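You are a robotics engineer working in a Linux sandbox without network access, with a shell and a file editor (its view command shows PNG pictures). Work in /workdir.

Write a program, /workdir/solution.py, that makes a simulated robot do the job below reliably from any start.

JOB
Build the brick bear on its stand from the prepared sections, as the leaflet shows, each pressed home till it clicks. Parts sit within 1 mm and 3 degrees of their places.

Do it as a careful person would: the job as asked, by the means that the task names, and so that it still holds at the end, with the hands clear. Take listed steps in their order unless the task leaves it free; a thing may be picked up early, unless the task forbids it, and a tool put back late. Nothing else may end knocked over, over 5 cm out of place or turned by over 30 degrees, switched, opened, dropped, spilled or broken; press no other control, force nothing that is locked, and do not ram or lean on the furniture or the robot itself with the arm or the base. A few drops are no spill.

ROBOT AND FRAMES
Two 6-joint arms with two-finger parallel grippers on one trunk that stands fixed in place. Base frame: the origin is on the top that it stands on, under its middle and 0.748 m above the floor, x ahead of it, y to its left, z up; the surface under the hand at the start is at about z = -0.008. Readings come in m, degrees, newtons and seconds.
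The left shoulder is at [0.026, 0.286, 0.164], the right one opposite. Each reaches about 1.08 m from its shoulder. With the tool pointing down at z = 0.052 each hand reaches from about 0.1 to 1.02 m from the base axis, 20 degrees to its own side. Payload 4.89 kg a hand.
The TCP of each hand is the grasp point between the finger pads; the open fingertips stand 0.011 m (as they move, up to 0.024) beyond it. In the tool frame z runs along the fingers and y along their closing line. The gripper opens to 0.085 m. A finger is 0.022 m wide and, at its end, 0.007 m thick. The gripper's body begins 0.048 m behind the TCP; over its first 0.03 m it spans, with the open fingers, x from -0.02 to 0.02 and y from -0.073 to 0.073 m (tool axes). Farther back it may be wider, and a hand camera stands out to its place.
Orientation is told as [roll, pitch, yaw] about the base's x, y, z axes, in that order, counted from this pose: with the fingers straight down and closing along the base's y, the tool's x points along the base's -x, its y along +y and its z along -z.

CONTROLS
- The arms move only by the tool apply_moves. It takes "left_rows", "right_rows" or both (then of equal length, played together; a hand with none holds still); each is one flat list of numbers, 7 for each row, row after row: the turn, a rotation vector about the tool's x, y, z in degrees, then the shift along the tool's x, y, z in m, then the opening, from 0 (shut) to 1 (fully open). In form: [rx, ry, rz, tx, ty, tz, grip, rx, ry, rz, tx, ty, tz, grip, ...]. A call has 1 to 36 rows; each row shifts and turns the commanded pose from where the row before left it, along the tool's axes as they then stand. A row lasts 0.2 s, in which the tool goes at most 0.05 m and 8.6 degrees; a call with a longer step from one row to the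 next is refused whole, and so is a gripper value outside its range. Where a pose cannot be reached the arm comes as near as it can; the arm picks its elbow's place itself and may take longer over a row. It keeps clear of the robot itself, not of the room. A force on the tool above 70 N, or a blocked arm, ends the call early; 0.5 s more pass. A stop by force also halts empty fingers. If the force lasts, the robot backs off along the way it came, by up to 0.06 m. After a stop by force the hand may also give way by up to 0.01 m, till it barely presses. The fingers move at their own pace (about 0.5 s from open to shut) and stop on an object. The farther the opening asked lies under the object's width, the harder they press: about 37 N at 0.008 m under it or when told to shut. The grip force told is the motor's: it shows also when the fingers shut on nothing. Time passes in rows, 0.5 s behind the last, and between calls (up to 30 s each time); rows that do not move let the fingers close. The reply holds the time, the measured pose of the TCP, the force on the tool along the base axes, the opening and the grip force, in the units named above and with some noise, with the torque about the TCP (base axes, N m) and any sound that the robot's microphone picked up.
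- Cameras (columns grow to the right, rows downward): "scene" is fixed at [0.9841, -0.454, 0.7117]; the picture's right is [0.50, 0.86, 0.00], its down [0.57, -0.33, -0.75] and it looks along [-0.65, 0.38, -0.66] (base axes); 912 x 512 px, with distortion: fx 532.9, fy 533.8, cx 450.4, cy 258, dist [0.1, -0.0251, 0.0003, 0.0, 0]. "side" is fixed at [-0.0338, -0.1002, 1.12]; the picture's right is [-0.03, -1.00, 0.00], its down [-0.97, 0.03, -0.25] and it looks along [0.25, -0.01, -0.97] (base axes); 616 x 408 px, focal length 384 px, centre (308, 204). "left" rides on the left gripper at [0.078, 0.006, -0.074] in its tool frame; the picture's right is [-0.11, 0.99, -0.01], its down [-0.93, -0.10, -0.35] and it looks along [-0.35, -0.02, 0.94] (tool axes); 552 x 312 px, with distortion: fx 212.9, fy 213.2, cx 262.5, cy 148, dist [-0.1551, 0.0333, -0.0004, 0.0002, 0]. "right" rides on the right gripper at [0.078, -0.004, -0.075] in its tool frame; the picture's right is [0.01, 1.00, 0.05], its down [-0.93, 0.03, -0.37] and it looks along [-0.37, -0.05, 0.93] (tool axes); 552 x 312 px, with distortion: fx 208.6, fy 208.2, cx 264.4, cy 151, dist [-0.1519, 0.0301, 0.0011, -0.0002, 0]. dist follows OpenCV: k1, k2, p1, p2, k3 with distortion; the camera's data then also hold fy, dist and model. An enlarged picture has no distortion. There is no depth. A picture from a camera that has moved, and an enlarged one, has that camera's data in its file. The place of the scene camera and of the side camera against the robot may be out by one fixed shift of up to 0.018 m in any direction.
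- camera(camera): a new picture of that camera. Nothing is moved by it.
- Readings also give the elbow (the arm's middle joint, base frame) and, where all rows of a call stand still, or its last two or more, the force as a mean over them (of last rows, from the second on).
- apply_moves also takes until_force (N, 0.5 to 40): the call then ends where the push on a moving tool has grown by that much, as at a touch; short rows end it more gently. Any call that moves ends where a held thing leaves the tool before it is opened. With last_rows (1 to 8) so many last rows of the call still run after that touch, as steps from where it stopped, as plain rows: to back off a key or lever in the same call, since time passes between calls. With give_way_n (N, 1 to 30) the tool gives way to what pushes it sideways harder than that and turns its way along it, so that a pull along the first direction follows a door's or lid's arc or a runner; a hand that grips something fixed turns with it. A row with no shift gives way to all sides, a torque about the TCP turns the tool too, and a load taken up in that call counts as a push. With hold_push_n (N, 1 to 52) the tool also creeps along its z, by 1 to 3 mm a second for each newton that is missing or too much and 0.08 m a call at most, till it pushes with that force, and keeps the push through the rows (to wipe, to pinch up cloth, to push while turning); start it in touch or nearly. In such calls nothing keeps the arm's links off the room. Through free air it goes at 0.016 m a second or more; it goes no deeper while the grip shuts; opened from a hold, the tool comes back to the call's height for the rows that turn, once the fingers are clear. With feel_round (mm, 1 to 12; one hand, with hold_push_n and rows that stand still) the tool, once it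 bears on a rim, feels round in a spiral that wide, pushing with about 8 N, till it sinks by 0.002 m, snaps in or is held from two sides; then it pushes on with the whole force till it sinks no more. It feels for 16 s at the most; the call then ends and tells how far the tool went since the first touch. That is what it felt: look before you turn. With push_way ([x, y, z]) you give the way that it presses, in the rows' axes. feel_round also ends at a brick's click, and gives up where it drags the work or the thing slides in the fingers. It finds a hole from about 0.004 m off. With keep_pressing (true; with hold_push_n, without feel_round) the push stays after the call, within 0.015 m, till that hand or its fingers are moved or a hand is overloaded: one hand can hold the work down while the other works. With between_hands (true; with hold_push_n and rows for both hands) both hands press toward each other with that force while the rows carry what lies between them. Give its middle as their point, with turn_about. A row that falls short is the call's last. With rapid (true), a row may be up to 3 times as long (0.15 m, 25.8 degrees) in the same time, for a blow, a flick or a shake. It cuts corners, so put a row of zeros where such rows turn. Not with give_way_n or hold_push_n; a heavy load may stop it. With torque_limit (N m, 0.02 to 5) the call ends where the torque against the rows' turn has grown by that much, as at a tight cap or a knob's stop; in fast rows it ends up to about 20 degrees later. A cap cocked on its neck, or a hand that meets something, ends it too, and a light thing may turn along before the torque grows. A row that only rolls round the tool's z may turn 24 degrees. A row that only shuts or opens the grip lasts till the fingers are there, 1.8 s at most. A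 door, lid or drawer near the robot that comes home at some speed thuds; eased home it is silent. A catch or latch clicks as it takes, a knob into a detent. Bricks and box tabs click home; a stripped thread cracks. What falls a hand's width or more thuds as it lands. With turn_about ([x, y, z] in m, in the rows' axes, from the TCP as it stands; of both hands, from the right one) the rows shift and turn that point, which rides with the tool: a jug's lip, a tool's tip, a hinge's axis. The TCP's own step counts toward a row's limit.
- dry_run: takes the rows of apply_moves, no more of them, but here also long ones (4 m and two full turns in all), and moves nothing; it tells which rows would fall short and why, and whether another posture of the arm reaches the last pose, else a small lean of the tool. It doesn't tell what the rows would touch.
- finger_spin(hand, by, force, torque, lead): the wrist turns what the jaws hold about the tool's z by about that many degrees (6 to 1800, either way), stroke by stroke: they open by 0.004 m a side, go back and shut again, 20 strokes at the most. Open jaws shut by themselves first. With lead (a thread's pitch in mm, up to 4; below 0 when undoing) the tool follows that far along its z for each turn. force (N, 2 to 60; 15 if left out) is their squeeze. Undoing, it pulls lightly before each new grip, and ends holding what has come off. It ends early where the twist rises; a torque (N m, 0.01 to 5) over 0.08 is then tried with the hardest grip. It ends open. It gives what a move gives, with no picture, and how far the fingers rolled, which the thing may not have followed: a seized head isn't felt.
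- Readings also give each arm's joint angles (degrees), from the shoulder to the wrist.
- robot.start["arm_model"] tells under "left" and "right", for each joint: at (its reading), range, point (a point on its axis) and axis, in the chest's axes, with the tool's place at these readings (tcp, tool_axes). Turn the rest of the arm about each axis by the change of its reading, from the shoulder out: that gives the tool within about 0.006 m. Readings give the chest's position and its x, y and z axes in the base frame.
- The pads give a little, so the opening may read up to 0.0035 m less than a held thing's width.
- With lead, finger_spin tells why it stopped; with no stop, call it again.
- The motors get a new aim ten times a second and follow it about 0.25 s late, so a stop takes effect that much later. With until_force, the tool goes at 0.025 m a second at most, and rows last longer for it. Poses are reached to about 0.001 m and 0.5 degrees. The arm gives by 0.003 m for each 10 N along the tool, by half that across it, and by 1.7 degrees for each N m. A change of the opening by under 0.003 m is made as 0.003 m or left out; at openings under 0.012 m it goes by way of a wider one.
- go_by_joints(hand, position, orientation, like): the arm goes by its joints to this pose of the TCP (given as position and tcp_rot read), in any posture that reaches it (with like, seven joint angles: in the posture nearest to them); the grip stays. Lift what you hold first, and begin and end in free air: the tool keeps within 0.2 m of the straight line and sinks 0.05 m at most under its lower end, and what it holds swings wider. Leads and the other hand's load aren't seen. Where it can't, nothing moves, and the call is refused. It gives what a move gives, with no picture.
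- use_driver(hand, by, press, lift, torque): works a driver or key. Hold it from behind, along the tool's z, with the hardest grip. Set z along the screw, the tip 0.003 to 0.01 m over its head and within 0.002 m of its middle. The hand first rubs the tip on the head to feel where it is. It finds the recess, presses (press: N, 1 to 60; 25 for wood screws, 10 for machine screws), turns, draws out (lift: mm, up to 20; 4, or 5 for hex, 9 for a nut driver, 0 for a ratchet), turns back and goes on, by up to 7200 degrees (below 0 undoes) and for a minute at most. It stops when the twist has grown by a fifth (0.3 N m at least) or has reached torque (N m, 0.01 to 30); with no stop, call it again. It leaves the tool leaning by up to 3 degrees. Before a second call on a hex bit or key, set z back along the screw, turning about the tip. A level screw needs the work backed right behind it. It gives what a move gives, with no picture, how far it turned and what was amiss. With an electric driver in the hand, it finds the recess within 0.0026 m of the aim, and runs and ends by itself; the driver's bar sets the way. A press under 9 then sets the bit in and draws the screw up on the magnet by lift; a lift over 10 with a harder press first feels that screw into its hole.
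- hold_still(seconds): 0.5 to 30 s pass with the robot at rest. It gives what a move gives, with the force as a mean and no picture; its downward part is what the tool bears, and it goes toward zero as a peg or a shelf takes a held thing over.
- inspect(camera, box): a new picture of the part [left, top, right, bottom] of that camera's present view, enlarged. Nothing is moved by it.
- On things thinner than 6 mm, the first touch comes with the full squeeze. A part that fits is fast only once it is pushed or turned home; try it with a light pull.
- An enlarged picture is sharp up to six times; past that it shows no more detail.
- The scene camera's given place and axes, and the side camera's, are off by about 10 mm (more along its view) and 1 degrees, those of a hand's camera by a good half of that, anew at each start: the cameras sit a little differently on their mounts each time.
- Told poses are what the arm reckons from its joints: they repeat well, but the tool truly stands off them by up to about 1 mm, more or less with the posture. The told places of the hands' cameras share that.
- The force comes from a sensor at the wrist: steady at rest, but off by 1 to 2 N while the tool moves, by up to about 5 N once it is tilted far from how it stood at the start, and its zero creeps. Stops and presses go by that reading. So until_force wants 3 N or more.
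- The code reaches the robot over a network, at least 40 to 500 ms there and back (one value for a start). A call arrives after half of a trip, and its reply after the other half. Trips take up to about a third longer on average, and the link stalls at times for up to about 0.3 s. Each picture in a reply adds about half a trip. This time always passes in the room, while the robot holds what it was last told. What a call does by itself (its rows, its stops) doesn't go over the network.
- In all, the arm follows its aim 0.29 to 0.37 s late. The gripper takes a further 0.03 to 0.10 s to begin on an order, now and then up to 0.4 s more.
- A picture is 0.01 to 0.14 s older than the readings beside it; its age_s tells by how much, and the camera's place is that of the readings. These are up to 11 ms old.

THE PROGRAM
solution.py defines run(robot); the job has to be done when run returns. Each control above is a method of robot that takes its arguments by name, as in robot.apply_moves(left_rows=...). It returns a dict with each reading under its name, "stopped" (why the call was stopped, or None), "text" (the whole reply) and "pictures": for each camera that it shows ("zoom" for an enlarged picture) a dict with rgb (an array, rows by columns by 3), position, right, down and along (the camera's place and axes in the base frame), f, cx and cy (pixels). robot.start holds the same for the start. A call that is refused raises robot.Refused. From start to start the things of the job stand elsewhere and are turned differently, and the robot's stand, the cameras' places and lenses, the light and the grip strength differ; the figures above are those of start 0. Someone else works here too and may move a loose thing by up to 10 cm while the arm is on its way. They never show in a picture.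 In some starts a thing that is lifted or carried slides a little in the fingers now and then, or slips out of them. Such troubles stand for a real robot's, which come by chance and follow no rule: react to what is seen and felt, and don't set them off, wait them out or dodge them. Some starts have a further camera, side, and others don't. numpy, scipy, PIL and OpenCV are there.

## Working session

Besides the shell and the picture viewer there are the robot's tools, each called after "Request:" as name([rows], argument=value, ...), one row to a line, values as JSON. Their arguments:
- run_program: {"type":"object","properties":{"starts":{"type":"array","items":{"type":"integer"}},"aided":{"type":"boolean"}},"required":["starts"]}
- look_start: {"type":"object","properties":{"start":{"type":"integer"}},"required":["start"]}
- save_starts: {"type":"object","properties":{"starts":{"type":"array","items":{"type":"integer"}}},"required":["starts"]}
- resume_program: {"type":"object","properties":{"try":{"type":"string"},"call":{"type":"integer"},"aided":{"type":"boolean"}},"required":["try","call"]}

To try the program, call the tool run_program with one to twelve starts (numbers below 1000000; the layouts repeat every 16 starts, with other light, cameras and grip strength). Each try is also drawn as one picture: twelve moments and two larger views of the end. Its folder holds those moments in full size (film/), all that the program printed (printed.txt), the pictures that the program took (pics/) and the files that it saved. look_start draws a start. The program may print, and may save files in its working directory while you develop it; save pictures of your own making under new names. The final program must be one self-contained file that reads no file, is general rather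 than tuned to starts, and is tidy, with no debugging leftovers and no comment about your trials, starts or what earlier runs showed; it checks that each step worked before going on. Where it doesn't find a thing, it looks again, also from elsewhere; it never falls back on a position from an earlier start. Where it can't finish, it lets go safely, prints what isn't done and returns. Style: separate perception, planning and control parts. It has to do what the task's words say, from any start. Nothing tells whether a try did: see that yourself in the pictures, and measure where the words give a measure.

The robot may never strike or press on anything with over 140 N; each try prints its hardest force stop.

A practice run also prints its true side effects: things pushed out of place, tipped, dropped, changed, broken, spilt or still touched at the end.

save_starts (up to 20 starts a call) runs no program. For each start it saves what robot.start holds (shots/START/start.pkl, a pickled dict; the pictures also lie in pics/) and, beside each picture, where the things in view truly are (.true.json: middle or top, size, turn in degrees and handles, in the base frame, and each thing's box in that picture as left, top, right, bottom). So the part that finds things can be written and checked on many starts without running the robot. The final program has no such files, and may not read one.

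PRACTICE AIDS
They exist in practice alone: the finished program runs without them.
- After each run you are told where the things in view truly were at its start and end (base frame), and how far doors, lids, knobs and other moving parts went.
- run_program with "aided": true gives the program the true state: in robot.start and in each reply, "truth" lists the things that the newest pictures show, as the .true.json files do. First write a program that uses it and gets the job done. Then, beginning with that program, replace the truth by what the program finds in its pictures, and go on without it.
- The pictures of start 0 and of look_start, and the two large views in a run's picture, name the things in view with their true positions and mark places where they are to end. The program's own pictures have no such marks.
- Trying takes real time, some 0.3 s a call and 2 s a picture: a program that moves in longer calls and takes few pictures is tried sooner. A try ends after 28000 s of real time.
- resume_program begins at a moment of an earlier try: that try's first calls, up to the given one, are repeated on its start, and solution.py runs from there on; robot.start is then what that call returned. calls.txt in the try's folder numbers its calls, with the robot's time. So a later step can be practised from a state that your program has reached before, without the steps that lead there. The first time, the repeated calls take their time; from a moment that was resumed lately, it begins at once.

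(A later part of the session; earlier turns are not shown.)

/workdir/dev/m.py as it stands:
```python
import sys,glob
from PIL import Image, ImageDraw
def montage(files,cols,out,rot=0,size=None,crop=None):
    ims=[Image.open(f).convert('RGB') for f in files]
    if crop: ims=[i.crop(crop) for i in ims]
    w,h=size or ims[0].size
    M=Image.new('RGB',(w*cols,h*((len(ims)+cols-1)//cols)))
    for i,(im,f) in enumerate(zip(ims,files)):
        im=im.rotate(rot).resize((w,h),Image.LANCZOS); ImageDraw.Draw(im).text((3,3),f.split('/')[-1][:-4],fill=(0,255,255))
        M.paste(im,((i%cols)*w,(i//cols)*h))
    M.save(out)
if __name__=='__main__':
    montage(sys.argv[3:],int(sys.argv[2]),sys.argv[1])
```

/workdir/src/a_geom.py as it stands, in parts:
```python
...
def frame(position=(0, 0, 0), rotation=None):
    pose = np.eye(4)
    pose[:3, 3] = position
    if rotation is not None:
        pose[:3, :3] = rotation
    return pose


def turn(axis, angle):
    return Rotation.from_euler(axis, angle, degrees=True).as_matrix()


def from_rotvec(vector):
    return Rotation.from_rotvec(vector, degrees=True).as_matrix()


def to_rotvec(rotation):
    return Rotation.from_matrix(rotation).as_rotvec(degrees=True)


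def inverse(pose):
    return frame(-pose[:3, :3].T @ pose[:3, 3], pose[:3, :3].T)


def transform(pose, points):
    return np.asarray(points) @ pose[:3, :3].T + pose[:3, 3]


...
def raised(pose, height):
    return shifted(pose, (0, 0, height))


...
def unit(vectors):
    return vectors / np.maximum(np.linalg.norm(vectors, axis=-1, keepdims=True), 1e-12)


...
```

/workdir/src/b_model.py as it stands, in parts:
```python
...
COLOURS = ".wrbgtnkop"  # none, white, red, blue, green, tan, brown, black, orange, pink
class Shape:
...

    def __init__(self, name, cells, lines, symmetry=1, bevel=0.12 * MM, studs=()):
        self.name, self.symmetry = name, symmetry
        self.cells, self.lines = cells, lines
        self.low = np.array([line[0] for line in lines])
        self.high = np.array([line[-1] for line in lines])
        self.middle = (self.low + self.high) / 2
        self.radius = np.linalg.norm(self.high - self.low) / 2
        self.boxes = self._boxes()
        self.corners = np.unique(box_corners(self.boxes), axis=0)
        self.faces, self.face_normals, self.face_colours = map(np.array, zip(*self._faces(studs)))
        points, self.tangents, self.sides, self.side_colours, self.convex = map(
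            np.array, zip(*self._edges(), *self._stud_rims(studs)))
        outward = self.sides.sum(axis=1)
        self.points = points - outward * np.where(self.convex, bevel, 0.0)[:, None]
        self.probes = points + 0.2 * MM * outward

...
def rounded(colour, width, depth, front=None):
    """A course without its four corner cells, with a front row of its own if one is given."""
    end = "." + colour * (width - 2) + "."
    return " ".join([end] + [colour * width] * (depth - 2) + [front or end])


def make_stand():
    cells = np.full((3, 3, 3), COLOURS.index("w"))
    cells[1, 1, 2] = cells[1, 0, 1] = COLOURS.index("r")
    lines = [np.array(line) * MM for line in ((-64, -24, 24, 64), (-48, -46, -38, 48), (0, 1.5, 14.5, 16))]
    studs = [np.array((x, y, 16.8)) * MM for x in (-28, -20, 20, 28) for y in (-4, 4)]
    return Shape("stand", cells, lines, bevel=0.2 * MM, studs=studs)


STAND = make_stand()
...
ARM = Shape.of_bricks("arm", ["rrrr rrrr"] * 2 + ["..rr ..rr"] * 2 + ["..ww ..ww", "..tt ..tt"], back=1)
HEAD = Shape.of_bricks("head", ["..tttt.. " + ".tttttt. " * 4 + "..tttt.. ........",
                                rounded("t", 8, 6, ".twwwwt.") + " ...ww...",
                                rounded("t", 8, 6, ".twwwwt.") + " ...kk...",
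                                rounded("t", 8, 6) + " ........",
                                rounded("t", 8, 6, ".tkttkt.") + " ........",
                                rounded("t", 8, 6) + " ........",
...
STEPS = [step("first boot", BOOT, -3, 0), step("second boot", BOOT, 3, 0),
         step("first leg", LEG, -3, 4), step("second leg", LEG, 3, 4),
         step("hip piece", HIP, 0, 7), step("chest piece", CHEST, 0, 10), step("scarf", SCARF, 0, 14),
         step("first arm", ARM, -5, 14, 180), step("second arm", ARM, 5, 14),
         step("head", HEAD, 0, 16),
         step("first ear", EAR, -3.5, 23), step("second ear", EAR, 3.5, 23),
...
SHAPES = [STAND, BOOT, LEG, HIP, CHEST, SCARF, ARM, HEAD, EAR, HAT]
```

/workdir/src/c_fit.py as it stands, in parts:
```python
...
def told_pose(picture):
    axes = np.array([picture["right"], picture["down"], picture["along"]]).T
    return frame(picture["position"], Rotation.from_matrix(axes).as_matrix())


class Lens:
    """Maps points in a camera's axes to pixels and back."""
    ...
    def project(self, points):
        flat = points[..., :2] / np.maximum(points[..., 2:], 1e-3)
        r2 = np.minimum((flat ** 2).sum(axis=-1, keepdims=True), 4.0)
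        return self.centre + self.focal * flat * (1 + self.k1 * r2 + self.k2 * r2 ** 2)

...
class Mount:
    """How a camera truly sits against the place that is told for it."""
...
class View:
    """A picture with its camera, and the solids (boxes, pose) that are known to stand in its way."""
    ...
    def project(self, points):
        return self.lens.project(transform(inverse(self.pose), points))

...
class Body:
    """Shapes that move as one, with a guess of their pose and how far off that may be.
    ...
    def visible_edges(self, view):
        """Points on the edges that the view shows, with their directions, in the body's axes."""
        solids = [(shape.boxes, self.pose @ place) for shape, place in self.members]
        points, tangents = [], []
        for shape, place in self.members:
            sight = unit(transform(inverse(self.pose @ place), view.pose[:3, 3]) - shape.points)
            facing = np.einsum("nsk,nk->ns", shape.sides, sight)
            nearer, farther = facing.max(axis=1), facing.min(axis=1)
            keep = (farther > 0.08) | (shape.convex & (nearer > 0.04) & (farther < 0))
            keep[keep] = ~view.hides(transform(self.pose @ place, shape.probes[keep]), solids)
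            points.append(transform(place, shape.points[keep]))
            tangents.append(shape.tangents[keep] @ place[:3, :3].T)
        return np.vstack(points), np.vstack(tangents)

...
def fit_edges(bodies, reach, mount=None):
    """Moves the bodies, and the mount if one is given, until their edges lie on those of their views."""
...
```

View /workdir/pics/p1.png

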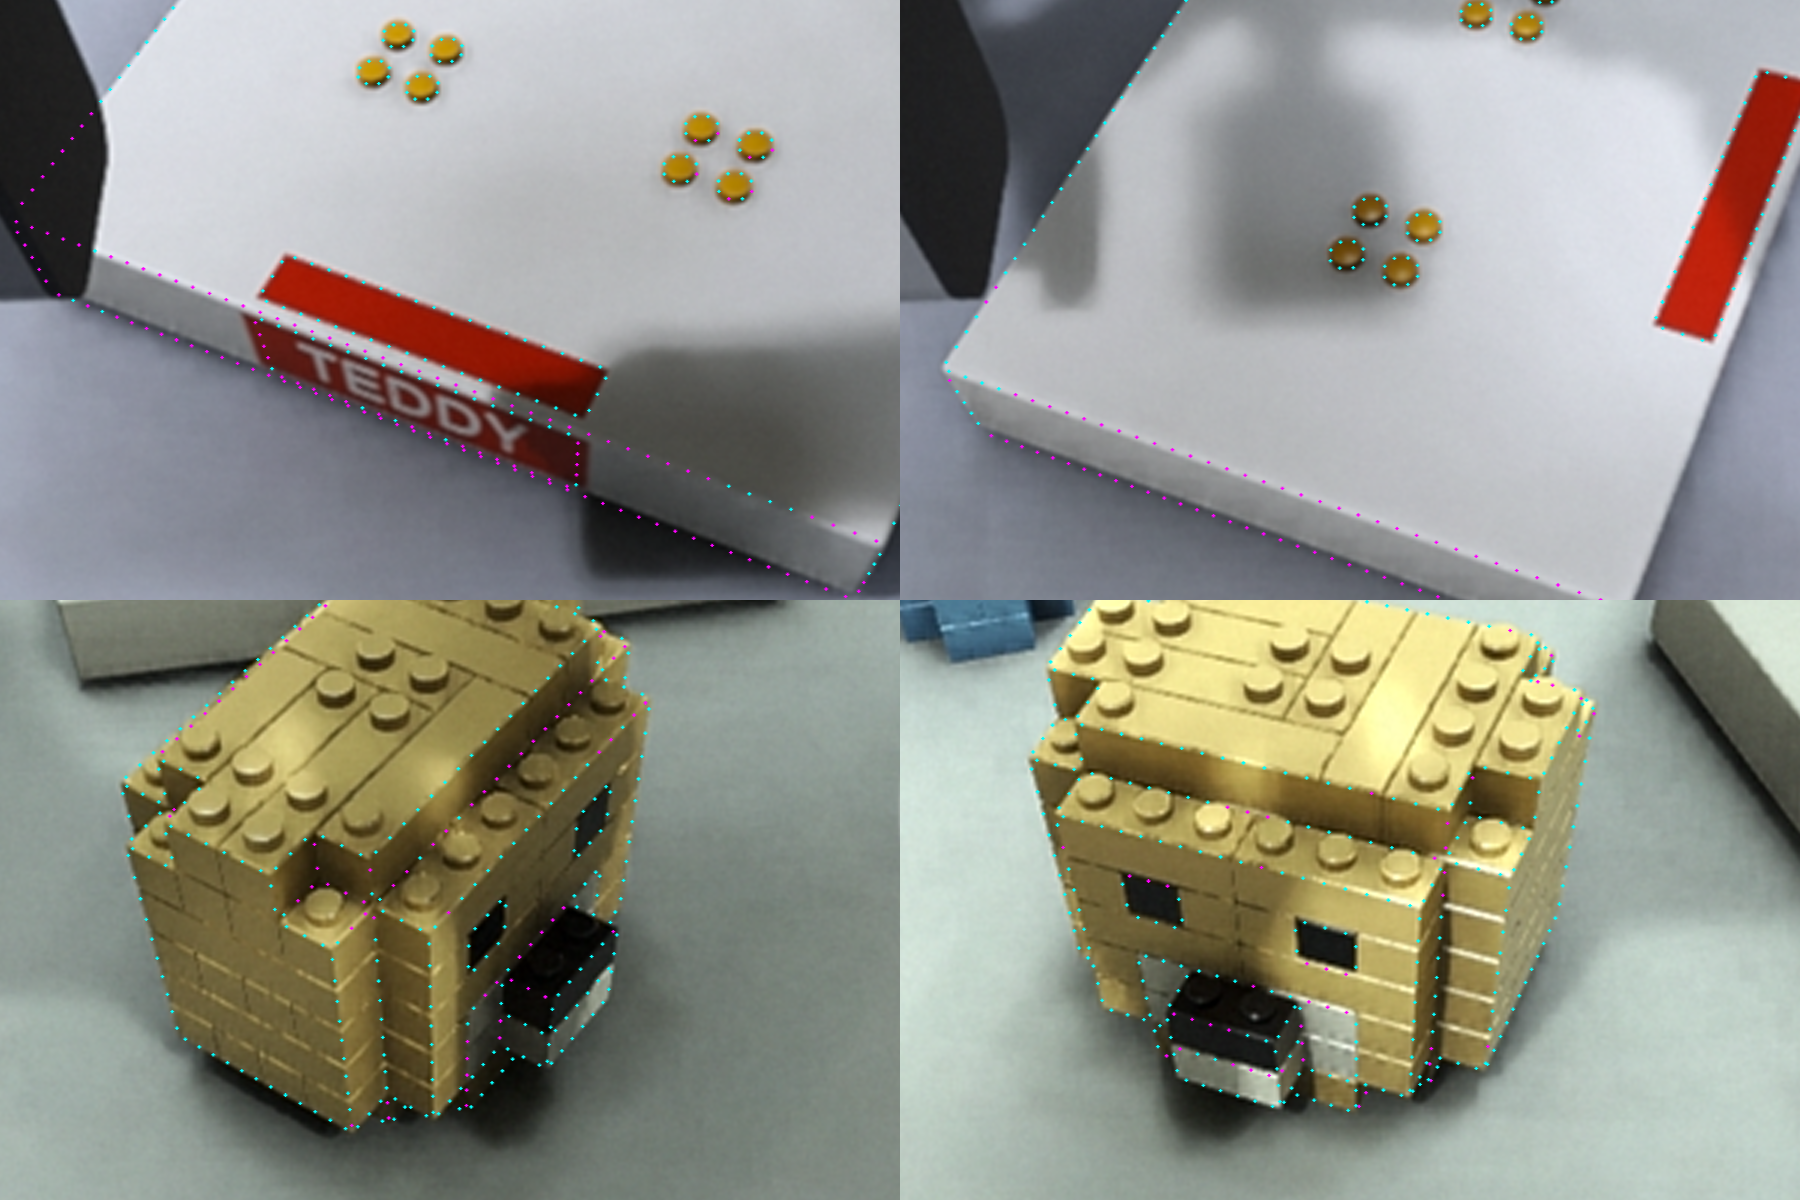

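```bash
cd /workdir; python3 - <<'E'
import re
s=open('src/b_model.py').read()
s=s.replace('''                                rounded("t", 8, 6, ".twwwwt.") + " ...ww...",
                                rounded("t", 8, 6, ".twwwwt.") + " ...kk...",
                                rounded("t", 8, 6) + " ........",
''','''                                rounded("t", 8, 6, ".twwwwt.") + " ........",
                                rounded("t", 8, 6, ".twwwwt.") + " ...ww...",
                                rounded("t", 8, 6) + " ...kk...",
''')
s=s.replace('''    cells = np.full((3, 3, 3), COLOURS.index("w"))
    cells[1, 1, 2] = cells[1, 0, 1] = COLOURS.index("r")
''','''    cells = np.full((3, 3, 1), COLOURS.index("w"))
    cells[1, 1, 0] = COLOURS.index("r")
''').replace('(0, 1.5, 14.5, 16)','(0, 16)').replace('bevel=0.2 * MM, studs','bevel=0.35 * MM, studs').replace('bevel=0.12','bevel=0.15')
s=s.replace("self.name, self.symmetry = name, symmetry","self.name, self.symmetry, self.sharp = name, symmetry, bevel < 0.25 * MM")
open('src/b_model.py','w').write(s)
s=open('src/c_fit.py').read()
s=s.replace("keep = (farther > 0.08) | (shape.convex & (nearer > 0.04) & (farther < 0))","""outline = shape.convex & (nearer > 0.04) & (farther < 0)
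            keep = outline | ((farther > 0.08) & (shape.sharp | ~shape.convex))""")
open('src/c_fit.py','w').write(s)
E
cat > src/e_arm.py <<'E'

# ======================================================================================
# Planning: the arm's build and its ways
# ======================================================================================

FULL_OPENING = 85 * MM
FINGER_WIDTH = 22 * MM
ROLL_LIMIT = 168.0


def tool_down(position, facing):
    """The tool pointing down, with its camera on the side that faces the given way."""
    return frame(position, turn("z", facing) @ np.diag([1.0, -1.0, -1.0]))


def tip_reach(opening):
    """How far the fingertips stand beyond the TCP: they swing forward as they close."""
    link = 59 * MM
    return 24 * MM - link + np.sqrt(link ** 2 - (opening / 2 - 5.5 * MM) ** 2)


def finger_boxes(opening, margin=0.0):
    tip, half, x = tip_reach(opening), opening / 2, FINGER_WIDTH / 2
    one = np.array([[(-x, half, tip - 38 * MM), (x, half + 7.5 * MM, tip)],
                    [(-x, half, tip - 38 * MM), (x, half + 14 * MM, tip - 14 * MM)],
                    [(-x - 3 * MM, half + 3 * MM, -60 * MM), (x + 3 * MM, half + 30 * MM, tip - 34 * MM)]])
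    return np.vstack([one, np.sort(one * (1, -1, 1), axis=1)]) + [[-margin], [margin]]


class Linkage:
    """The kinematics of one arm in its elbow-up posture, from the arm model."""

    def __init__(self, start, side):
        model, chest = start["arm_model"][side], np.array(start["chest position"])
        points, across = np.array(model["point"]) + chest, np.array(model["axis"][1])
        self.base = points[0]
        self.offsets = (points - self.base) @ across
        flat = points - np.outer(self.offsets, across)
        self.upper, self.fore = np.linalg.norm(flat[3] - flat[1]), np.linalg.norm(flat[4] - flat[3])
        self.knuckle = abs((points[6] - points[5]) @ model["axis"][5])
        self.tool = abs((np.array(model["tcp"]) + chest - points[5]) @ model["axis"][6])
        self.outward = np.sign(self.base[1])

    def _wrist(self, position, pointing):
        """The wrist's centre, the level axis across the arm and the axis of the last but one joint."""
        centre = position - self.tool * pointing
        x, y = (centre - self.base)[:2]
        heading = np.arctan2(y, x) - np.arcsin(np.clip(self.offsets[6] / np.hypot(x, y), -1, 1))
        across = np.array([-np.sin(heading), np.cos(heading), 0])
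        return centre, across, unit(np.cross(pointing, across))

    def roll(self, pose):
        axis = self._wrist(pose[:3, 3], pose[:3, 2])[2]
        return np.degrees(np.arctan2(-axis @ pose[:3, 1], -axis @ pose[:3, 0]))

    def pose(self, position, roll, pointing=np.array([0, 0, -1.0])):
        x = from_rotvec(-roll * pointing) @ -self._wrist(np.asarray(position), pointing)[2]
        return frame(position, np.column_stack([x, np.cross(pointing, x), pointing]))

    def polar(self, position):
        x, y = (position - self.base)[:2]
        return np.array([np.hypot(x, y), np.degrees(np.arctan2(y, x)), position[2]])

    def around_base(self, radius, bearing, height):
        return np.append(self.base[:2] + radius * turn("z", bearing)[:2, 0], height)

    def between(self, a, b, share, swing=False):
        """A pose on the way from a to b, straight or swung round the base, that keeps the wrist in range."""
        def mix(first, second):
            return first + share * (second - first)

        position = (self.around_base(*mix(self.polar(a[:3, 3]), self.polar(b[:3, 3]))) if swing
                    else mix(a[:3, 3], b[:3, 3]))
        return self.pose(position, mix(self.roll(a), self.roll(b)), unit(mix(a[:3, 2], b[:3, 2])))

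    def way(self, a, b, pace=0.04, angle=7.5, swing=False):
        """Poses from a to b that lie no more than a pace and an angle apart."""
        coarse = [self.between(a, b, share, swing) for share in np.linspace(0, 1, 7)]
        length, turned = 6 * np.max([gap(p, q) for p, q in zip(coarse, coarse[1:])], axis=0)
        count = int(max(length / pace, turned / angle)) + 1
        return [self.between(a, b, k / count, swing) for k in range(1, count + 1)]

E
cat > src/g_hand.py <<'E'

# ======================================================================================
# Control: one hand
# ======================================================================================

MAX_ROWS = 36


class Setback(Exception):
    """A step did not go as planned; it may be tried again."""


class Hand:
    def __init__(self, robot, side):
        self.robot, self.side = robot, side
        self.linkage, self.mount = Linkage(robot.start, side), Mount()
        self.reading = robot.start
        self.aim, self.opening = self.pose, FULL_OPENING
        picture = robot.start["pictures"][side]
        self.lens = Lens(picture)
        self.bracket = inverse(self.pose) @ told_pose(picture)

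    @property
    def pose(self):
        rotation = turn("xyz", self.reading[self.side + "_tcp_rot"]) @ np.diag([-1.0, 1.0, -1.0])
        return frame(self.reading[self.side + "_position"], rotation)

    @property
    def width(self):
        return self.reading[self.side + "_gripper_width"]

    @property
    def force(self):
        return np.array(self.reading[self.side + "_ft_force"])

    def rows(self, poses):
        rows = []
        for before, after in zip([self.aim] + poses, poses):
            change = inverse(before) @ after
            rows += [*to_rotvec(change[:3, :3]), *change[:3, 3], np.clip(self.opening / FULL_OPENING, 0, 1)]
        return {self.side + "_rows": [float(value) for value in rows]}

    def send(self, poses, **options):
        self.reading = self.robot.apply_moves(**self.rows(poses), **options)
        self.aim = self.pose if self.reading["stopped"] or "hold_push_n" in options else poses[-1]
        return self.reading

    def follow(self, poses, rest=0):
        poses = poses + poses[-1:] * rest
        for first in range(0, len(poses), MAX_ROWS):
            if self.send(poses[first:first + MAX_ROWS])["stopped"]:
                raise Setback(f"the {self.side} arm was stopped: {self.reading['stopped']}")
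        distance, angle = gap(self.aim, self.pose)
        if distance > 5 * MM or angle > 3:
            self.aim = self.pose
            raise Setback(f"the {self.side} arm fell short")

    def move(self, pose, pace=0.04, rest=0):
        self.follow(self.linkage.way(self.aim, pose, pace), rest)

    def settle(self, pose):
        """Goes to a pose in free air and takes out what the arm lags or sags."""
        self.move(pose, 0.02, rest=3)
        self.aim = self.pose
        self.move(pose, rest=1)

    def set_opening(self, opening):
        self.opening = min(opening, FULL_OPENING)
        self.send([self.aim] * 3)

    def look(self, points, margin=8 * MM):
        """An enlarged picture that holds the points, and the tool's pose as it was taken."""
        camera = inverse(self.pose @ self.bracket @ self.mount.error)
        seen = transform(camera, points)
        pixels, border = self.lens.project(seen), margin * self.lens.focal[0] / seen[:, 2].mean()
        low, high = pixels.min(axis=0) - border, pixels.max(axis=0) + border
        half = self.lens.size / 2 * np.clip(((high - low) / self.lens.size).max(), 1 / 6, 0.98)
        middle = np.clip((low + high) / 2, half + 0.01, self.lens.size - half - 0.01)
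        box = [float(value) for value in (*(middle - half), *(middle + half))]
        picture = self.robot.inspect(camera=self.side, box=box)["pictures"]["zoom"]
        tool = told_pose(picture) @ inverse(self.bracket)
        view = View(picture, self.mount, [(finger_boxes(self.width, 0.5 * MM), tool)])
        view.tool = tool
        return view

E
cat > dev/x_common.py <<'E'

# ---- experiment helpers
import pickle,time
np.set_printoptions(precision=2,suppress=True,linewidth=200)
BY={s.name:s for s in SHAPES}
def tshape(t):
    n=t['name'].replace('brick bear ','').replace('weighted ',''); return BY.get(n)
def tpose(t,flip=0):
    s=tshape(t); R=turn('z',t['yaw']+flip); p=np.array(t['centre'])-R@s.middle; p[2]=t['foot_top_z'][0]
    return frame(p,R)
def pv(T): return np.concatenate([T[:3,3]*1000,to_rotvec(T[:3,:3])])
def brief(r,h):
    return {k.replace(h+'_',''):v for k,v in r.items() if k not in('text','pictures','truth') and not k.startswith(('chest','left_' if h=='right' else 'right_')) and 'joint' not in k and 'elbow' not in k}
GR={'boot':(0,0,-8,3,48),'leg':(0,0,0,3.5,32),'hip piece':(0,0,0,3,48),'chest piece':(0,0,0,3,48),'scarf':(90,0,0,3.2,48),'arm':(0,-3,0,3.2,16),'head':(0,0,0,28.8,48),'ear':(0,-3,0,3.5,16),'hat':(0,0,0,3,32)}
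def grasp_of(h,s,T,goal):
    a,x,y,z,w=GR[s.name]; best=None
    for k in range(s.symmetry):
      for f in (0,180):
        G=tool_down(np.array([x,y,z])*MM+[0,0,tip_reach(w*MM)],a+f); T2=T@frame(rotation=turn('z',360*k/s.symmetry))
        c=max(abs(h.linkage.roll(T2@G)),abs(h.linkage.roll(goal@G)))
        if best is None or c<best[0]: best=(c,G,T2)
    return best[1],best[2],w*MM
def at(T,z): T=T.copy();T[2,3]=z;return T
def calib(h,S):
    vs=[]
    for roll,z in ((0,0.25),(-120,0.1),(0,0.07),(120,0.1)):
        h.move(h.linkage.pose(S[:3,3]+[0,0,z],roll),rest=3)
        vs.append(h.look(transform(S,STAND.corners),15*MM))
    b=Body(STAND,S,[2*MM,2*MM,.3*MM,.1,.1,2],vs)
    fit_edges([b],12*MM,h.mount);fit_edges([b],4*MM,h.mount)
    print('mount',pv(h.mount.error),b.support)
    return b.pose
def fetch(h,s,T,goal,top):
    G,T,w=grasp_of(h,s,T,goal)
    h.move(at(h.aim,top)); h.opening=FULL_OPENING; h.move(at(T@G,top)); h.move(at(T@G,0.09),rest=3)
    v=h.look(transform(T,s.corners))
    b=fit_edges([Body(s,T,[2*MM,2*MM,.5*MM,.1,.1,2],[v])],3*MM)
    if s is ARM:
        b2=fit_edges([Body(s,T@frame(rotation=turn('z',180)),[2*MM,2*MM,.5*MM,.1,.1,2],[v])],3*MM)
        if b2.support>b.support: return fetch(h,s,b2.pose,goal,0.09)
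    print(s.name,'seen',pv(inverse(T)@b.pose),round(b.support,2)); T=b.pose
    h.aim=v.tool; h.opening=w+14*MM
    h.settle(T@G); h.set_opening(0); print(' width',h.width,w)
    h.move(raised(h.aim,0.07),0.02,rest=2)
    return inverse(G)
def inhand(h,s,held):
    v=h.look(transform(h.pose@held,s.corners),4*MM)
    b=fit_edges([Body(s,v.tool@held,[1*MM,1*MM,1*MM,1,2,1],[v],axes=v.tool[:3,:3])],2*MM)
    new=inverse(v.tool)@b.pose
    print(' in hand',pv(inverse(held)@new),round(b.support,2),b.count)
    return new
E
cat > dev/x1.py <<'E'
def run(robot):
    L,Rr=Hand(robot,'left'),Hand(robot,'right')
    TT=[(tshape(t),tpose(t)) for t in robot.start['truth'] if tshape(t)]
    for h,y in ((L,.65),(Rr,-.3)):
        h.move(at(h.aim,.35)); h.move(h.linkage.pose([.45,y,.35],0))
    h=Rr
    S=calib(h,TT[0][1])
    h.set_opening(0); print('closed',h.width)
    P=S@tool_down([0,0,0.016+0.024+0.01],0)
    h.move(raised(P,0.02));h.settle(P)
    r=h.send([raised(P,-k*MM) for k in range(1,20)],until_force=4); print(brief(r,h.side),S[2,3]+0.04)
    for i in range(4):
        r=h.send([raised(h.aim,-0.5*MM*(i>0))]*4); print(brief(r,h.side))
    h.move(raised(P,0.05),rest=3);h.aim=h.pose
    st=STEPS[0]; s,T=TT[1]
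    held=fetch(h,s,T,S@st.place,0.15)
    held=inhand(h,s,held)
    P=S@st.place@inverse(held)
    h.move(raised(P,0.06)); h.settle(raised(P,0.04))
    held=inhand(h,s,held)
    v=h.look(transform(S,STAND.corners)); v.screens.append((s.boxes+[[-MM],[2*MM]],v.tool@held))
    b=fit_edges([Body(STAND,S,[2*MM,2*MM,.5*MM,.1,.1,2],[v])],2*MM); print('stand',pv(inverse(S)@b.pose),b.support); S=b.pose
    P=S@st.place@inverse(held)
    for off in ((4,0),(2.5,0),(1.8,0),(1.2,0),(0,1.2),(0.6,0),(0,0)):
        Q=P@frame([off[0]*MM,off[1]*MM,0])
        h.settle(raised(Q,4*MM)); f0=h.force
        print('offset',off)
        for z in (2,1,0,-1,-2):
            r=h.send([raised(Q,z*MM)]*4); print('  ',z,pv(inverse(P)@h.pose),(h.force-f0)@P[:3,:3],r.get('sound'))
        h.look(transform(h.pose@held,s.corners),4*MM)
    for z in range(-3,-14,-1):
        r=h.send([raised(Q,z*MM)]*4); print('  ',z,pv(inverse(P)@h.pose),(h.force-f0)@P[:3,:3],[l for l in r['text'].split('\n') if 'sound' in l or 'click' in l])
    print(brief(r,h.side))
    inhand(h,s,held)
    h.move(Q,2*MM); h.set_opening(0.06); h.move(raised(Q,0.06),0.02,rest=3)
    v=h.look(transform(S@st.place,s.corners))
    b=fit_edges([Body(s,S@st.place,[2*MM,2*MM,2*MM,2,2,2],[v])],2*MM); print('placed',pv(inverse(S@st.place)@b.pose),b.support)
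E
cat src/*.py dev/x_common.py dev/x1.py > solution.py; python3 - <<'E'
import sys; sys.path.insert(0,'dev')
from lib import *
d=pickle.load(open('shots/0/start.pkl','rb'))
for h in ('left','right'):
    k=Linkage(d,h); print(k.offsets*1000,k.upper,k.fore,k.knuckle,k.tool)
    P=tool_down(d[h+'_position'],180); print(k.roll(P),d[h+'_joint angles'],gap(k.pose(P[:3,3],k.roll(P)),P))
print([tip_reach(w*MM)*1000 for w in (0,16,32,48,64,85)])
E
```

```text
[   0.   -138.   -138.     -7.     -6.95 -134.02 -134.04] 0.42508144221992106 0.39202588916421843 0.10000639000000003 0.24203645000000001
14.195001084485224 [14.2, 13.9, 0.0, 90.4, 104.3, 90.0, 14.1] (np.float64(0.0), np.float64(1.0805831054026302e-15))
[  0.   137.97 137.97   7.03   6.98 134.03 134.05] 0.42499157515332614 0.39206686641196525 0.10006336 0.24198451000000007
20.565324622765587 [-20.5, 8.8, 0.0, 91.1, 99.9, 90.0, -20.5] (np.float64(0.0), np.float64(2.1042391072159357e-15))
[np.float64(23.743084699392494), np.float64(23.947010102294414), np.float64(23.0581604944559), np.float64(21.024548190949297), np.float64(17.713850172416738), np.float64(10.956501172304227)]
```

Request:
run_program(starts=[7], aided=true)

```text
start 7: the program ran to its end; ended at 157 s after 108 calls; force stops 0; side effects: none; picture: runs/008_start7/film.png
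truly, at the start (base frame, m): weighted stand middle [0.318, 0.004, 0.005], turned -103.0 degrees; brick bear boot middle [0.217, 0.172, 0.009], turned 62.0 degrees; brick bear boot middle [0.393, 0.238, 0.009], turned 8.0 degrees; brick bear leg middle [0.338, 0.352, 0.006], turned -145.0 degrees; brick bear leg middle [0.438, -0.152, 0.006], turned -23.0 degrees; brick bear hip piece middle [0.309, -0.29, 0.006], turned -47.0 degrees; brick bear chest piece middle [0.503, 0.141, 0.009], turned -67.0 degrees; brick bear scarf middle [0.251, -0.138, 0.003], turned 43.0 degrees; brick bear arm middle [0.256, 0.449, 0.015], turned -103.0 degrees; brick bear arm middle [0.281, 0.169, 0.015], turned 144.0 degrees; brick bear head middle [0.44, -0.036, 0.019], turned 125.0 degrees; brick bear ear middle [0.429, 0.082, 0.005], turned -3.0 degrees; brick bear ear middle [0.514, -0.276, 0.005], turned 21.0 degrees; brick bear hat middle [0.347, -0.178, 0.009], turned -81.0 degrees; leaflet middle [0.656, -0.01, 0.125], turned -93.0 degrees
truly, at the end (base frame, m): weighted stand middle [0.318, 0.005, 0.005], turned -103.0 degrees; brick bear boot middle [0.315, 0.03, 0.027], turned -103.0 degrees; brick bear boot middle [0.393, 0.238, 0.009], turned 8.0 degrees; brick bear leg middle [0.338, 0.352, 0.006], turned -145.0 degrees; brick bear leg middle [0.438, -0.152, 0.006], turned -23.0 degrees; brick bear hip piece middle [0.309, -0.29, 0.006], turned -47.0 degrees; brick bear chest piece middle [0.503, 0.141, 0.009], turned -67.0 degrees; brick bear scarf middle [0.251, -0.138, 0.003], turned 43.0 degrees; brick bear arm middle [0.256, 0.449, 0.015], turned -103.0 degrees; brick bear arm middle [0.281, 0.169, 0.015], turned 144.0 degrees; brick bear head middle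 [0.44, -0.036, 0.019], turned 125.0 degrees; brick bear ear middle [0.429, 0.082, 0.005], turned -3.0 degrees; brick bear ear middle [0.514, -0.276, 0.005], turned 21.0 degrees; brick bear hat middle [0.347, -0.178, 0.009], turned -81.0 degrees; leaflet middle [0.656, -0.01, 0.125], turned -93.0 degrees
.51] None
   1 [ 1.44  0.08 -1.55  0.09  0.35 -0.04] [ 0.54 -0.23 -2.61] None
   0 [ 1.44  0.08 -1.55  0.09  0.35 -0.04] [-0.33 -0.76 -5.3 ] None
   -1 [ 1.46  0.18 -1.55  0.09  0.35 -0.04] [-0.83 -1.06 -7.99] None
   -2 [ 1.56  0.16 -1.55  0.09  0.25 -0.04] [ -1.43  -1.34 -10.29] None
offset (0, 1.2)
   2 [ 0.43  2.46 -2.14  0.29 -0.05 -0.04] [-0.25  0.26 -0.1 ] None
   1 [ 0.37  2.17 -1.44  0.19 -0.05 -0.04] [ 0.23  0.15 -1.5 ] None
   0 [ 0.37  2.17 -1.44  0.19 -0.05 -0.04] [ 0.11  0.17 -3.2 ] None
   -1 [ 0.37  2.17 -1.44  0.19 -0.05 -0.04] [-0.61 -0.18 -5.59] None
   -2 [ 0.28  2.19 -1.44  0.19  0.15 -0.04] [ 1.46 -0.04 -7.51] None
offset (0.6, 0)
   2 [ 0.43  0.21 -1.94 -0.2  -0.25  0.46] [-0.11 -0.9  -0.7 ] None
   1 [ 0.59 -0.03 -1.24 -0.2  -0.25  0.46] [-0.11 -1.31 -1.3 ] None
   0 [ 0.57 -0.13 -1.04 -0.3  -0.25  0.46] [-0.14 -0.9  -3.6 ] None
   -1 [ 0.57 -0.13 -0.84 -0.3  -0.25  0.46] [-0.75 -1.69 -5.79] None
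   -2 [ 0.68 -0.15 -0.34 -0.3  -0.25  0.46] [-1.11 -1.41 -7.69] None
offset (0, 0)
   2 [ 0.56  0.38 -4.04 -0.21  0.35 -0.14] [-0.1  -0.29 -3.3 ] None
   1 [ 0.28  0.45 -2.84 -0.21  0.35 -0.14] [ 0.37 -0.5  -3.3 ] None
   0 [ 0.53  0.19 -1.84 -0.21  0.35 -0.14] [ 0.19 -0.36 -3.9 ] None
   -1 [ 0.63  0.16 -1.54 -0.21  0.35 -0.14] [ 0.9   0.6  -5.71] None
   -2 [ 0.63  0.16 -1.54 -0.21  0.35 -0.14] [ 0.83  0.31 -6.41] None
   -3 [ 0.63  0.16 -1.54 -0.21  0.35 -0.14] [-0.44 -0.23 -8.9 ] []
   -4 [ 0.63  0.16 -1.54 -0.31  0.35 -0.14] [ -0.97  -0.63 -11.59] []
   -5 [ 0.63  0.16 -1.44 -0.31  0.45 -0.14] [ -2.05  -1.21 -13.98] []
   -6 [ 0.63  0.16 -1.44 -0.31  0.45 -0.14] [ -2.73  -1.37 -16.67] []
   -7 [ 0.75  0.24 -1.45 -0.31  0.45 -0.14] [ -3.61  -1.99 -19.47] []
   -8 [ 0.75  0.24 -1.45 -0.31  0.45 -0.14] [ -4.38  -2.54 -21.86] []
   -9 [ 0.75  0.24 -1.45 -0.41  0.65 -0.14] [ -2.39  -2.28 -23.68] []
   -10 [ 0.75  0.24 -1.45 -0.41  0.75 -0.14] [ -3.18  -2.51 -25.97] []
   -11 [ 0.56  0.28 -1.04 -0.41  0.65 -0.04] [ -3.73  -3.01 -28.77] []
   -12 [ 0.56  0.28 -1.04 -0.41  0.65 -0.04] [ -4.18  -3.53 -31.26] []
   -13 [ 0.91  0.31  2.15 -0.41  0.65 -0.04] [ -3.51  -2.54 -27.37] []
{'stopped': None, 'time': 151.0, 'position': [0.3154, 0.0304, 0.0342], 'tcp_rot': [0.4, 0.1, -102.8], 'ft_force': [-3.1, -3.3, 23.6], 'mean force': [-3.32, -2.49, 23.14], 'ft_torque': [0.09, 0.08, -0.04], 'gripper_width': 0.0481, 'grip_force': 36.4}
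 in hand [-0.95 -0.49 -0.71  0.2  -0.48 -0.29] 0.47 119
placed [-0.43 -0.3   0.95 -0.86 -0.14  0.11] 0.8589365000791906
```

```bash
cd /workdir; head -36 runs/008_start7/printed.txt | cut -c1-330; python3 dev/m.py pics/p1.png 4 $(ls runs/008_start7/pics/*zoom.png | sed -n '5,9p;15,17p')
```

```text
mount [-2.08  0.82 -3.43  0.41 -0.41 -0.33] 0.8437992707323226
closed 0.0
{'stopped': "stopped in row 14 (right hand): the force on the tool changed by as much as was asked; the commanded pose now lies on the row's line, as far along as the tool got", 'time': 35.5, 'position': [0.317, 0.0036, 0.0353], 'tcp_rot': [-0.2, -0.3, 77.0], 'ft_force': [-0.1, 0.4, 1.1], 'ft_torque': [-0.04, 0.01, -0.01], 'grip
{'stopped': None, 'time': 37.0, 'position': [0.317, 0.0036, 0.0353], 'tcp_rot': [-0.2, -0.3, 77.0], 'ft_force': [-0.1, -0.1, 1.0], 'mean force': [0.0, 0.03, 0.61], 'ft_torque': [-0.02, 0.03, -0.01], 'gripper_width': 0.0, 'grip_force': 29.0}
{'stopped': None, 'time': 38.5, 'position': [0.317, 0.0036, 0.0353], 'tcp_rot': [-0.2, -0.3, 77.0], 'ft_force': [0.1, 0.1, 0.3], 'mean force': [0.02, 0.0, 0.57], 'ft_torque': [-0.01, 0.04, -0.01], 'gripper_width': 0.0, 'grip_force': 28.9}
{'stopped': None, 'time': 40.0, 'position': [0.317, 0.0036, 0.0353], 'tcp_rot': [-0.2, -0.3, 77.0], 'ft_force': [-0.5, -0.2, 3.5], 'mean force': [-0.39, -0.36, 3.05], 'ft_torque': [-0.07, 0.04, -0.02], 'gripper_width': 0.0, 'grip_force': 26.4}
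{'stopped': None, 'time': 41.5, 'position': [0.317, 0.0036, 0.0353], 'tcp_rot': [-0.2, -0.3, 77.0], 'ft_force': [-0.3, -0.2, 3.1], 'mean force': [-0.36, -0.29, 3.12], 'ft_torque': [-0.06, 0.06, 0.0], 'gripper_width': 0.0, 'grip_force': 25.9}
boot seen [-1.08 -0.02 -0.09  0.   -0.    0.47] 0.84
 width 0.0476 0.048
 in hand [ 0.48  0.19 -0.36  0.33 -0.47  0.08] 0.77 120
 in hand [ 0.05 -0.04 -0.11 -0.24  0.99 -0.26] 0.78 120
stand [-0.09  0.53 -0.12  0.   -0.02  0.08] 0.784244091235834
offset (4, 0)
   2 [ 4.32  0.14 -1.78  0.29 -0.05 -0.04] [0.42 0.93 0.3 ] None
   1 [ 4.44  0.22 -1.58  0.19 -0.05 -0.04] [-0.06  0.73 -2.4 ] None
   0 [ 4.44  0.22 -1.58  0.19 -0.05 -0.04] [-1.02  0.22 -5.19] None
   -1 [ 4.44  0.22 -1.58  0.19 -0.05 -0.04] [-1.63 -0.06 -8.28] None
   -2 [ 4.54  0.2  -1.58  0.19 -0.05 -0.04] [ -2.57  -0.46 -10.48] None
offset (2.5, 0)
   2 [ 2.4   0.27 -1.86 -0.21 -0.25 -0.04] [-0.21 -0.47  0.3 ] None
   1 [ 2.4   0.27 -1.56 -0.21 -0.15 -0.04] [-0.14 -0.08 -2.1 ] None
   0 [ 2.4   0.27 -1.56 -0.21 -0.25 -0.04] [-0.66 -0.06 -3.09] None
   -1 [ 2.5   0.25 -1.56 -0.31 -0.15 -0.04] [-1.4  -0.51 -5.49] None
   -2 [ 2.5   0.25 -1.56 -0.31 -0.15 -0.04] [-1.73 -0.96 -8.08] None
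offset (1.8, 0)
   2 [ 1.41 -0.01 -1.85 -0.21 -0.25 -0.04] [ 0.18 -0.55 -0.6 ] None
   1 [ 1.44  0.08 -1.35 -0.31 -0.25 -0.04] [-0.12 -0.9  -1.4 ] None
   0 [ 1.44  0.08 -1.35 -0.31 -0.25 -0.04] [-0.56 -1.42 -3.19] None
   -1 [ 1.53  0.06 -1.35 -0.31 -0.25 -0.04] [-1.43 -1.53 -5.59] None
   -2 [ 1.53  0.06 -1.35 -0.31 -0.25 -0.04] [-2.19 -2.08 -8.08] None
offset (1.2, 0)
   2 [ 1.44  0.08 -1.55  0.09  0.45 -0.04] [ 0.84  0.11 -0.51] None
   1 [ 1.44  0.08 -1.55  0.09  0.35 -0.04] [ 0.54 -0.23 -2.61] None
   0 [ 1.44  0.08 -1.55  0.09  0.35 -0.04] [-0.33 -0.76 -5.3 ] None
   -1 [ 1.46  0.18 -1.55  0.09  0.35 -0.04] [-0.83 -1.06 -7.99] None
   -2 [ 1.56  0.16 -1.55  0.09  0.25 -0.04] [ -1.43  -1.34 -10.29] None
```

View /workdir/pics/p1.png

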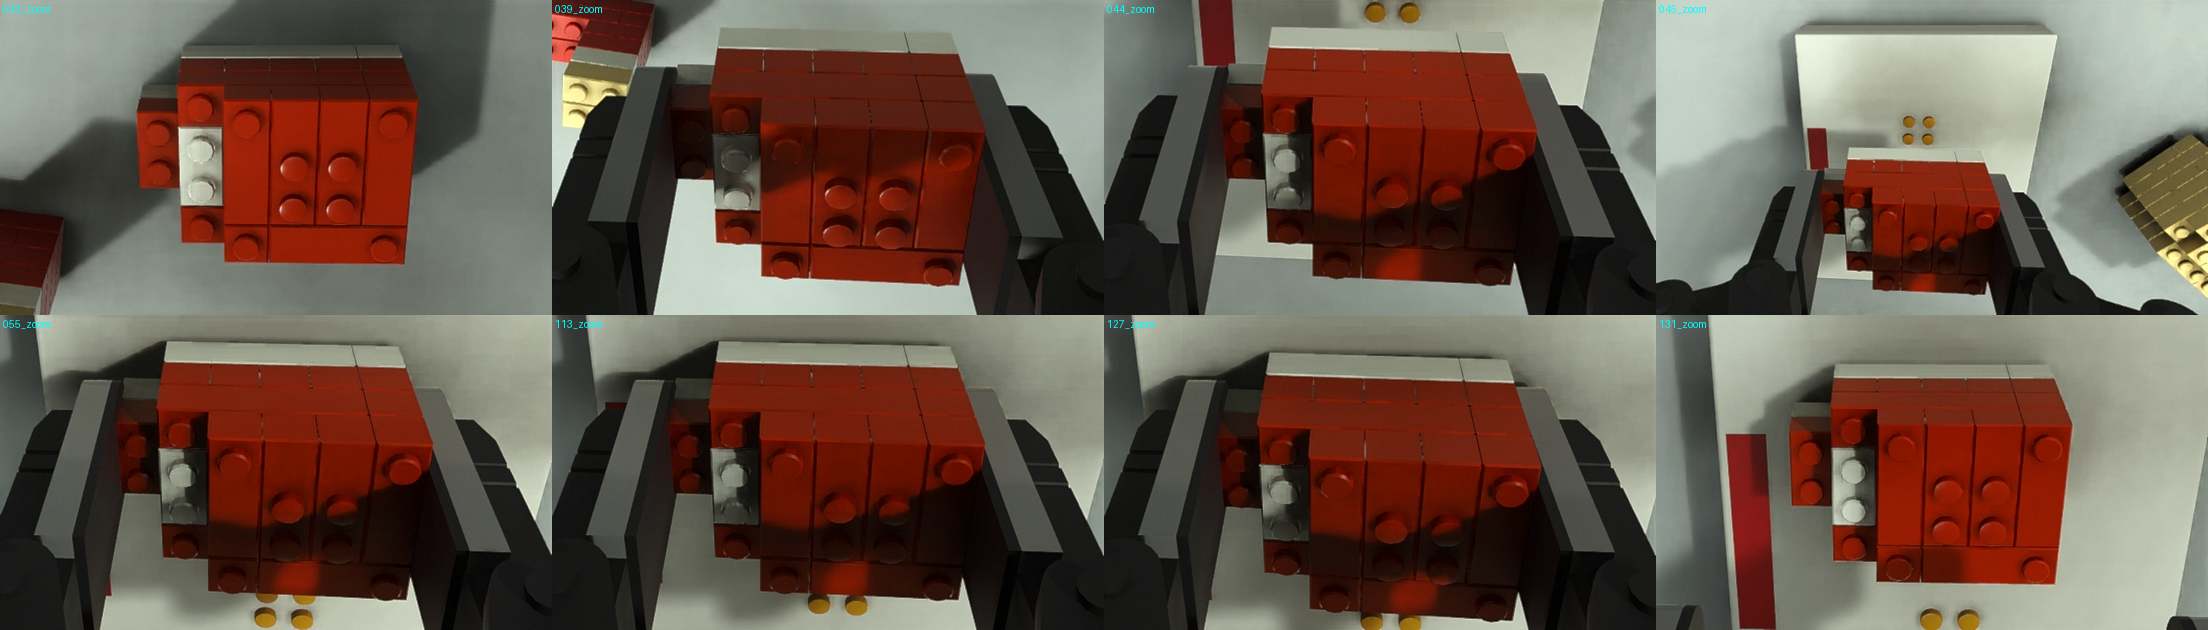

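```bash
cd /workdir; cat > dev/x2.py <<'E'
def run(robot):
    L,Rr=Hand(robot,'left'),Hand(robot,'right')
    for h,y in ((L,.65),(Rr,-.3)):
        h.move(at(h.aim,.35)); h.move(h.linkage.pose([.45,y,.35],0))
    h=Rr
    out=[]
    def show(tag): out.append(f"{tag} {pv(inverse(P)@h.aim)[:3]} -> {pv(inverse(P)@h.pose)}")
    for roll,pos in ((60,[0.3,0.0,0.1]),(-100,[0.33,0.2,0.2])):
        P=h.linkage.pose(pos,roll)
        h.move(raised(P,0.05));h.move(P);show('arrive')
        for i in range(5): h.send([P]*(1,1,3,8,20)[i]);show('wait')
        for ax in (0,1):
          for d in (0.3,0.6,0.9,0.6,0.3,0,-0.3,0):
            h.send([P@frame(np.eye(3)[ax]*d*MM)]*2);show('step')
        for k in range(2):
            h.move(raised(P,0.03),0.02);show('up');h.move(P,0.005);show('down');h.send([P]*5);show('wait')
    open('out.txt','w').write('\n'.join(out))
E
cat src/*.py dev/x_common.py dev/x2.py > solution.py
```

```text
(no output)
```

Request:
run_program(starts=[7])

```text
start 7: the program ran to its end; ended at 93 s after 62 calls; force stops 0; side effects: none; picture: runs/009_start7/film.png
truly, at the start (base frame, m): weighted stand middle [0.318, 0.004, 0.005], turned -103.0 degrees; brick bear boot middle [0.217, 0.172, 0.009], turned 62.0 degrees; brick bear boot middle [0.393, 0.238, 0.009], turned 8.0 degrees; brick bear leg middle [0.338, 0.352, 0.006], turned -145.0 degrees; brick bear leg middle [0.438, -0.152, 0.006], turned -23.0 degrees; brick bear hip piece middle [0.309, -0.29, 0.006], turned -47.0 degrees; brick bear chest piece middle [0.503, 0.141, 0.009], turned -67.0 degrees; brick bear scarf middle [0.251, -0.138, 0.003], turned 43.0 degrees; brick bear arm middle [0.256, 0.449, 0.015], turned -103.0 degrees; brick bear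 arm middle [0.281, 0.169, 0.015], turned 144.0 degrees; brick bear head middle [0.44, -0.036, 0.019], turned 125.0 degrees; brick bear ear middle [0.429, 0.082, 0.005], turned -3.0 degrees; brick bear ear middle [0.514, -0.276, 0.005], turned 21.0 degrees; brick bear hat middle [0.347, -0.178, 0.009], turned -81.0 degrees; leaflet middle [0.656, -0.01, 0.125], turned -93.0 degrees
truly, at the end (base frame, m): weighted stand middle [0.318, 0.004, 0.005], turned -103.0 degrees; brick bear boot middle [0.217, 0.172, 0.009], turned 62.0 degrees; brick bear boot middle [0.393, 0.238, 0.009], turned 8.0 degrees; brick bear leg middle [0.338, 0.352, 0.006], turned -145.0 degrees; brick bear leg middle [0.438, -0.152, 0.006], turned -23.0 degrees; brick bear hip piece middle [0.309, -0.29, 0.006], turned -47.0 degrees; brick bear chest piece middle [0.503, 0.141, 0.009], turned -67.0 degrees; brick bear scarf middle [0.251, -0.138, 0.003], turned 43.0 degrees; brick bear arm middle [0.256, 0.449, 0.015], turned -103.0 degrees; brick bear arm middle [0.281, 0.169, 0.015], turned 144.0 degrees; brick bear head middle [0.44, -0.036, 0.019], turned 125.0 degrees; brick bear ear middle [0.429, 0.082, 0.005], turned -3.0 degrees; brick bear ear middle [0.514, -0.276, 0.005], turned 21.0 degrees; brick bear hat middle [0.347, -0.178, 0.009], turned -81.0 degrees; leaflet middle [0.656, -0.01, 0.125], turned -93.0 degrees
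```

```bash
cd /workdir; cat runs/009_start7/out.txt
```

```text
arrive [0. 0. 0.] -> [ 0.   -0.41 -0.7   0.1   0.    0.35]
wait [0. 0. 0.] -> [-0.22 -0.36 -0.6   0.1   0.    0.35]
wait [0. 0. 0.] -> [-0.22 -0.36 -0.6   0.1   0.    0.35]
wait [0. 0. 0.] -> [-0.22 -0.36 -0.6   0.1   0.    0.35]
wait [0. 0. 0.] -> [-0.22 -0.36 -0.6   0.1   0.    0.35]
wait [0. 0. 0.] -> [-0.22 -0.36 -0.6   0.1   0.    0.35]
step [0.3 0.  0. ] -> [-0.22 -0.36 -0.6   0.1   0.    0.35]
step [0.6 0.  0. ] -> [-0.22 -0.36 -0.6   0.1   0.    0.35]
step [0.9 0.  0. ] -> [ 0.75 -0.12 -0.7   0.1   0.    0.35]
step [0.6 0.  0. ] -> [ 0.66 -0.14 -0.6   0.1   0.    0.35]
step [0.3 0.  0. ] -> [ 0.66 -0.14 -0.6   0.1   0.    0.35]
step [0. 0. 0.] -> [-0.39 -0.1  -0.5   0.1   0.    0.35]
step [-0.3 -0.   0. ] -> [-0.39 -0.1  -0.5   0.1   0.    0.35]
step [0. 0. 0.] -> [-0.39 -0.1  -0.5   0.1   0.    0.35]
step [0.  0.3 0. ] -> [-0.39 -0.1  -0.5   0.1   0.    0.35]
step [-0.   0.6  0. ] -> [-0.39 -0.1  -0.5   0.1   0.    0.35]
step [0.  0.9 0. ] -> [-0.2   0.78 -0.5   0.1   0.    0.35]
step [-0.   0.6  0. ] -> [-0.2   0.78 -0.4   0.1   0.    0.35]
step [0.  0.3 0. ] -> [-0.27 -0.17 -0.3   0.1   0.    0.35]
step [0. 0. 0.] -> [-0.29 -0.07 -0.3   0.1   0.    0.35]
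step [-0.  -0.3  0. ] -> [-0.29 -0.07 -0.3   0.1   0.    0.35]
step [0. 0. 0.] -> [-0.29 -0.07 -0.3   0.1   0.    0.35]
up [  0.   0. -30.] -> [ -0.34  -0.29 -30.3    0.1    0.     0.35]
down [0. 0. 0.] -> [-0.29 -0.49 -0.4   0.1   0.    0.35]
wait [0. 0. 0.] -> [-0.19 -0.46 -0.3   0.1   0.    0.35]
up [  0.   0. -30.] -> [ -0.36  -0.19 -30.8    0.1    0.     0.35]
down [0. 0. 0.] -> [-0.1  -0.44 -0.2   0.1   0.    0.35]
wait [0. 0. 0.] -> [-0.02 -0.32 -0.1   0.1   0.    0.35]
arrive [0. 0. 0.] -> [ 0.14 -0.14  0.4  -0.1  -0.1   0.03]
wait [0. 0. 0.] -> [ 0.14 -0.28  0.3  -0.2  -0.1   0.03]
wait [0. 0. 0.] -> [ 0.21 -0.21  0.3  -0.2  -0.1   0.03]
wait [0. 0. 0.] -> [ 0.21 -0.21  0.3  -0.2  -0.1   0.03]
wait [0. 0. 0.] -> [ 0.14 -0.28  0.3  -0.2  -0.1   0.03]
wait [0. 0. 0.] -> [ 0.21 -0.21  0.3  -0.2  -0.1   0.03]
step [0.3 0.  0. ] -> [ 0.21 -0.21  0.3  -0.2  -0.1   0.03]
step [0.6 0.  0. ] -> [ 0.21 -0.21  0.3  -0.2  -0.1   0.03]
step [0.9 0.  0. ] -> [ 0.21 -0.21  0.3  -0.2  -0.1   0.03]
step [0.6 0.  0. ] -> [ 0.14 -0.28  0.3  -0.2  -0.1   0.03]
step [0.3 0.  0. ] -> [ 0.14 -0.28  0.3  -0.2  -0.1   0.03]
step [0. 0. 0.] -> [ 0.14 -0.28  0.3  -0.2  -0.1   0.03]
step [-0.3  0.   0. ] -> [ 0.21 -0.21  0.3  -0.2  -0.1   0.03]
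step [0. 0. 0.] -> [ 0.14 -0.28  0.3  -0.2  -0.1   0.03]
step [0.  0.3 0. ] -> [ 0.21 -0.21  0.3  -0.2  -0.1   0.03]
step [-0.   0.6  0. ] -> [ 0.57  0.99  0.3  -0.2  -0.1   0.03]
step [0.  0.9 0. ] -> [ 0.49  0.92  0.3  -0.2  -0.1   0.03]
step [-0.   0.6  0. ] -> [ 0.49  0.92  0.3  -0.2  -0.1   0.03]
step [0.  0.3 0. ] -> [ 0.49  0.92  0.3  -0.2  -0.1   0.03]
step [0. 0. 0.] -> [ 0.14 -0.28  0.2  -0.2  -0.1   0.03]
step [-0.  -0.3  0. ] -> [ 0.14 -0.28  0.2  -0.2  -0.1   0.03]
step [0. 0. 0.] -> [ 0.14 -0.28  0.2  -0.2  -0.1   0.03]
up [  0.   0. -30.] -> [  0.14  -0.28 -29.8   -0.2   -0.1    0.03]
down [0. 0. 0.] -> [ 0.14 -0.14  0.6  -0.2  -0.1   0.03]
wait [0. 0. 0.] -> [ 0.14 -0.14  0.5  -0.2  -0.1   0.03]
up [  0.   0. -30.] -> [  0.07  -0.49 -29.7   -0.2   -0.1    0.03]
down [0. 0. 0.] -> [ 0.21 -0.07  0.4  -0.2  -0.1   0.03]
wait [0. 0. 0.] -> [ 0.21 -0.07  0.4  -0.2  -0.1   0.03]
```

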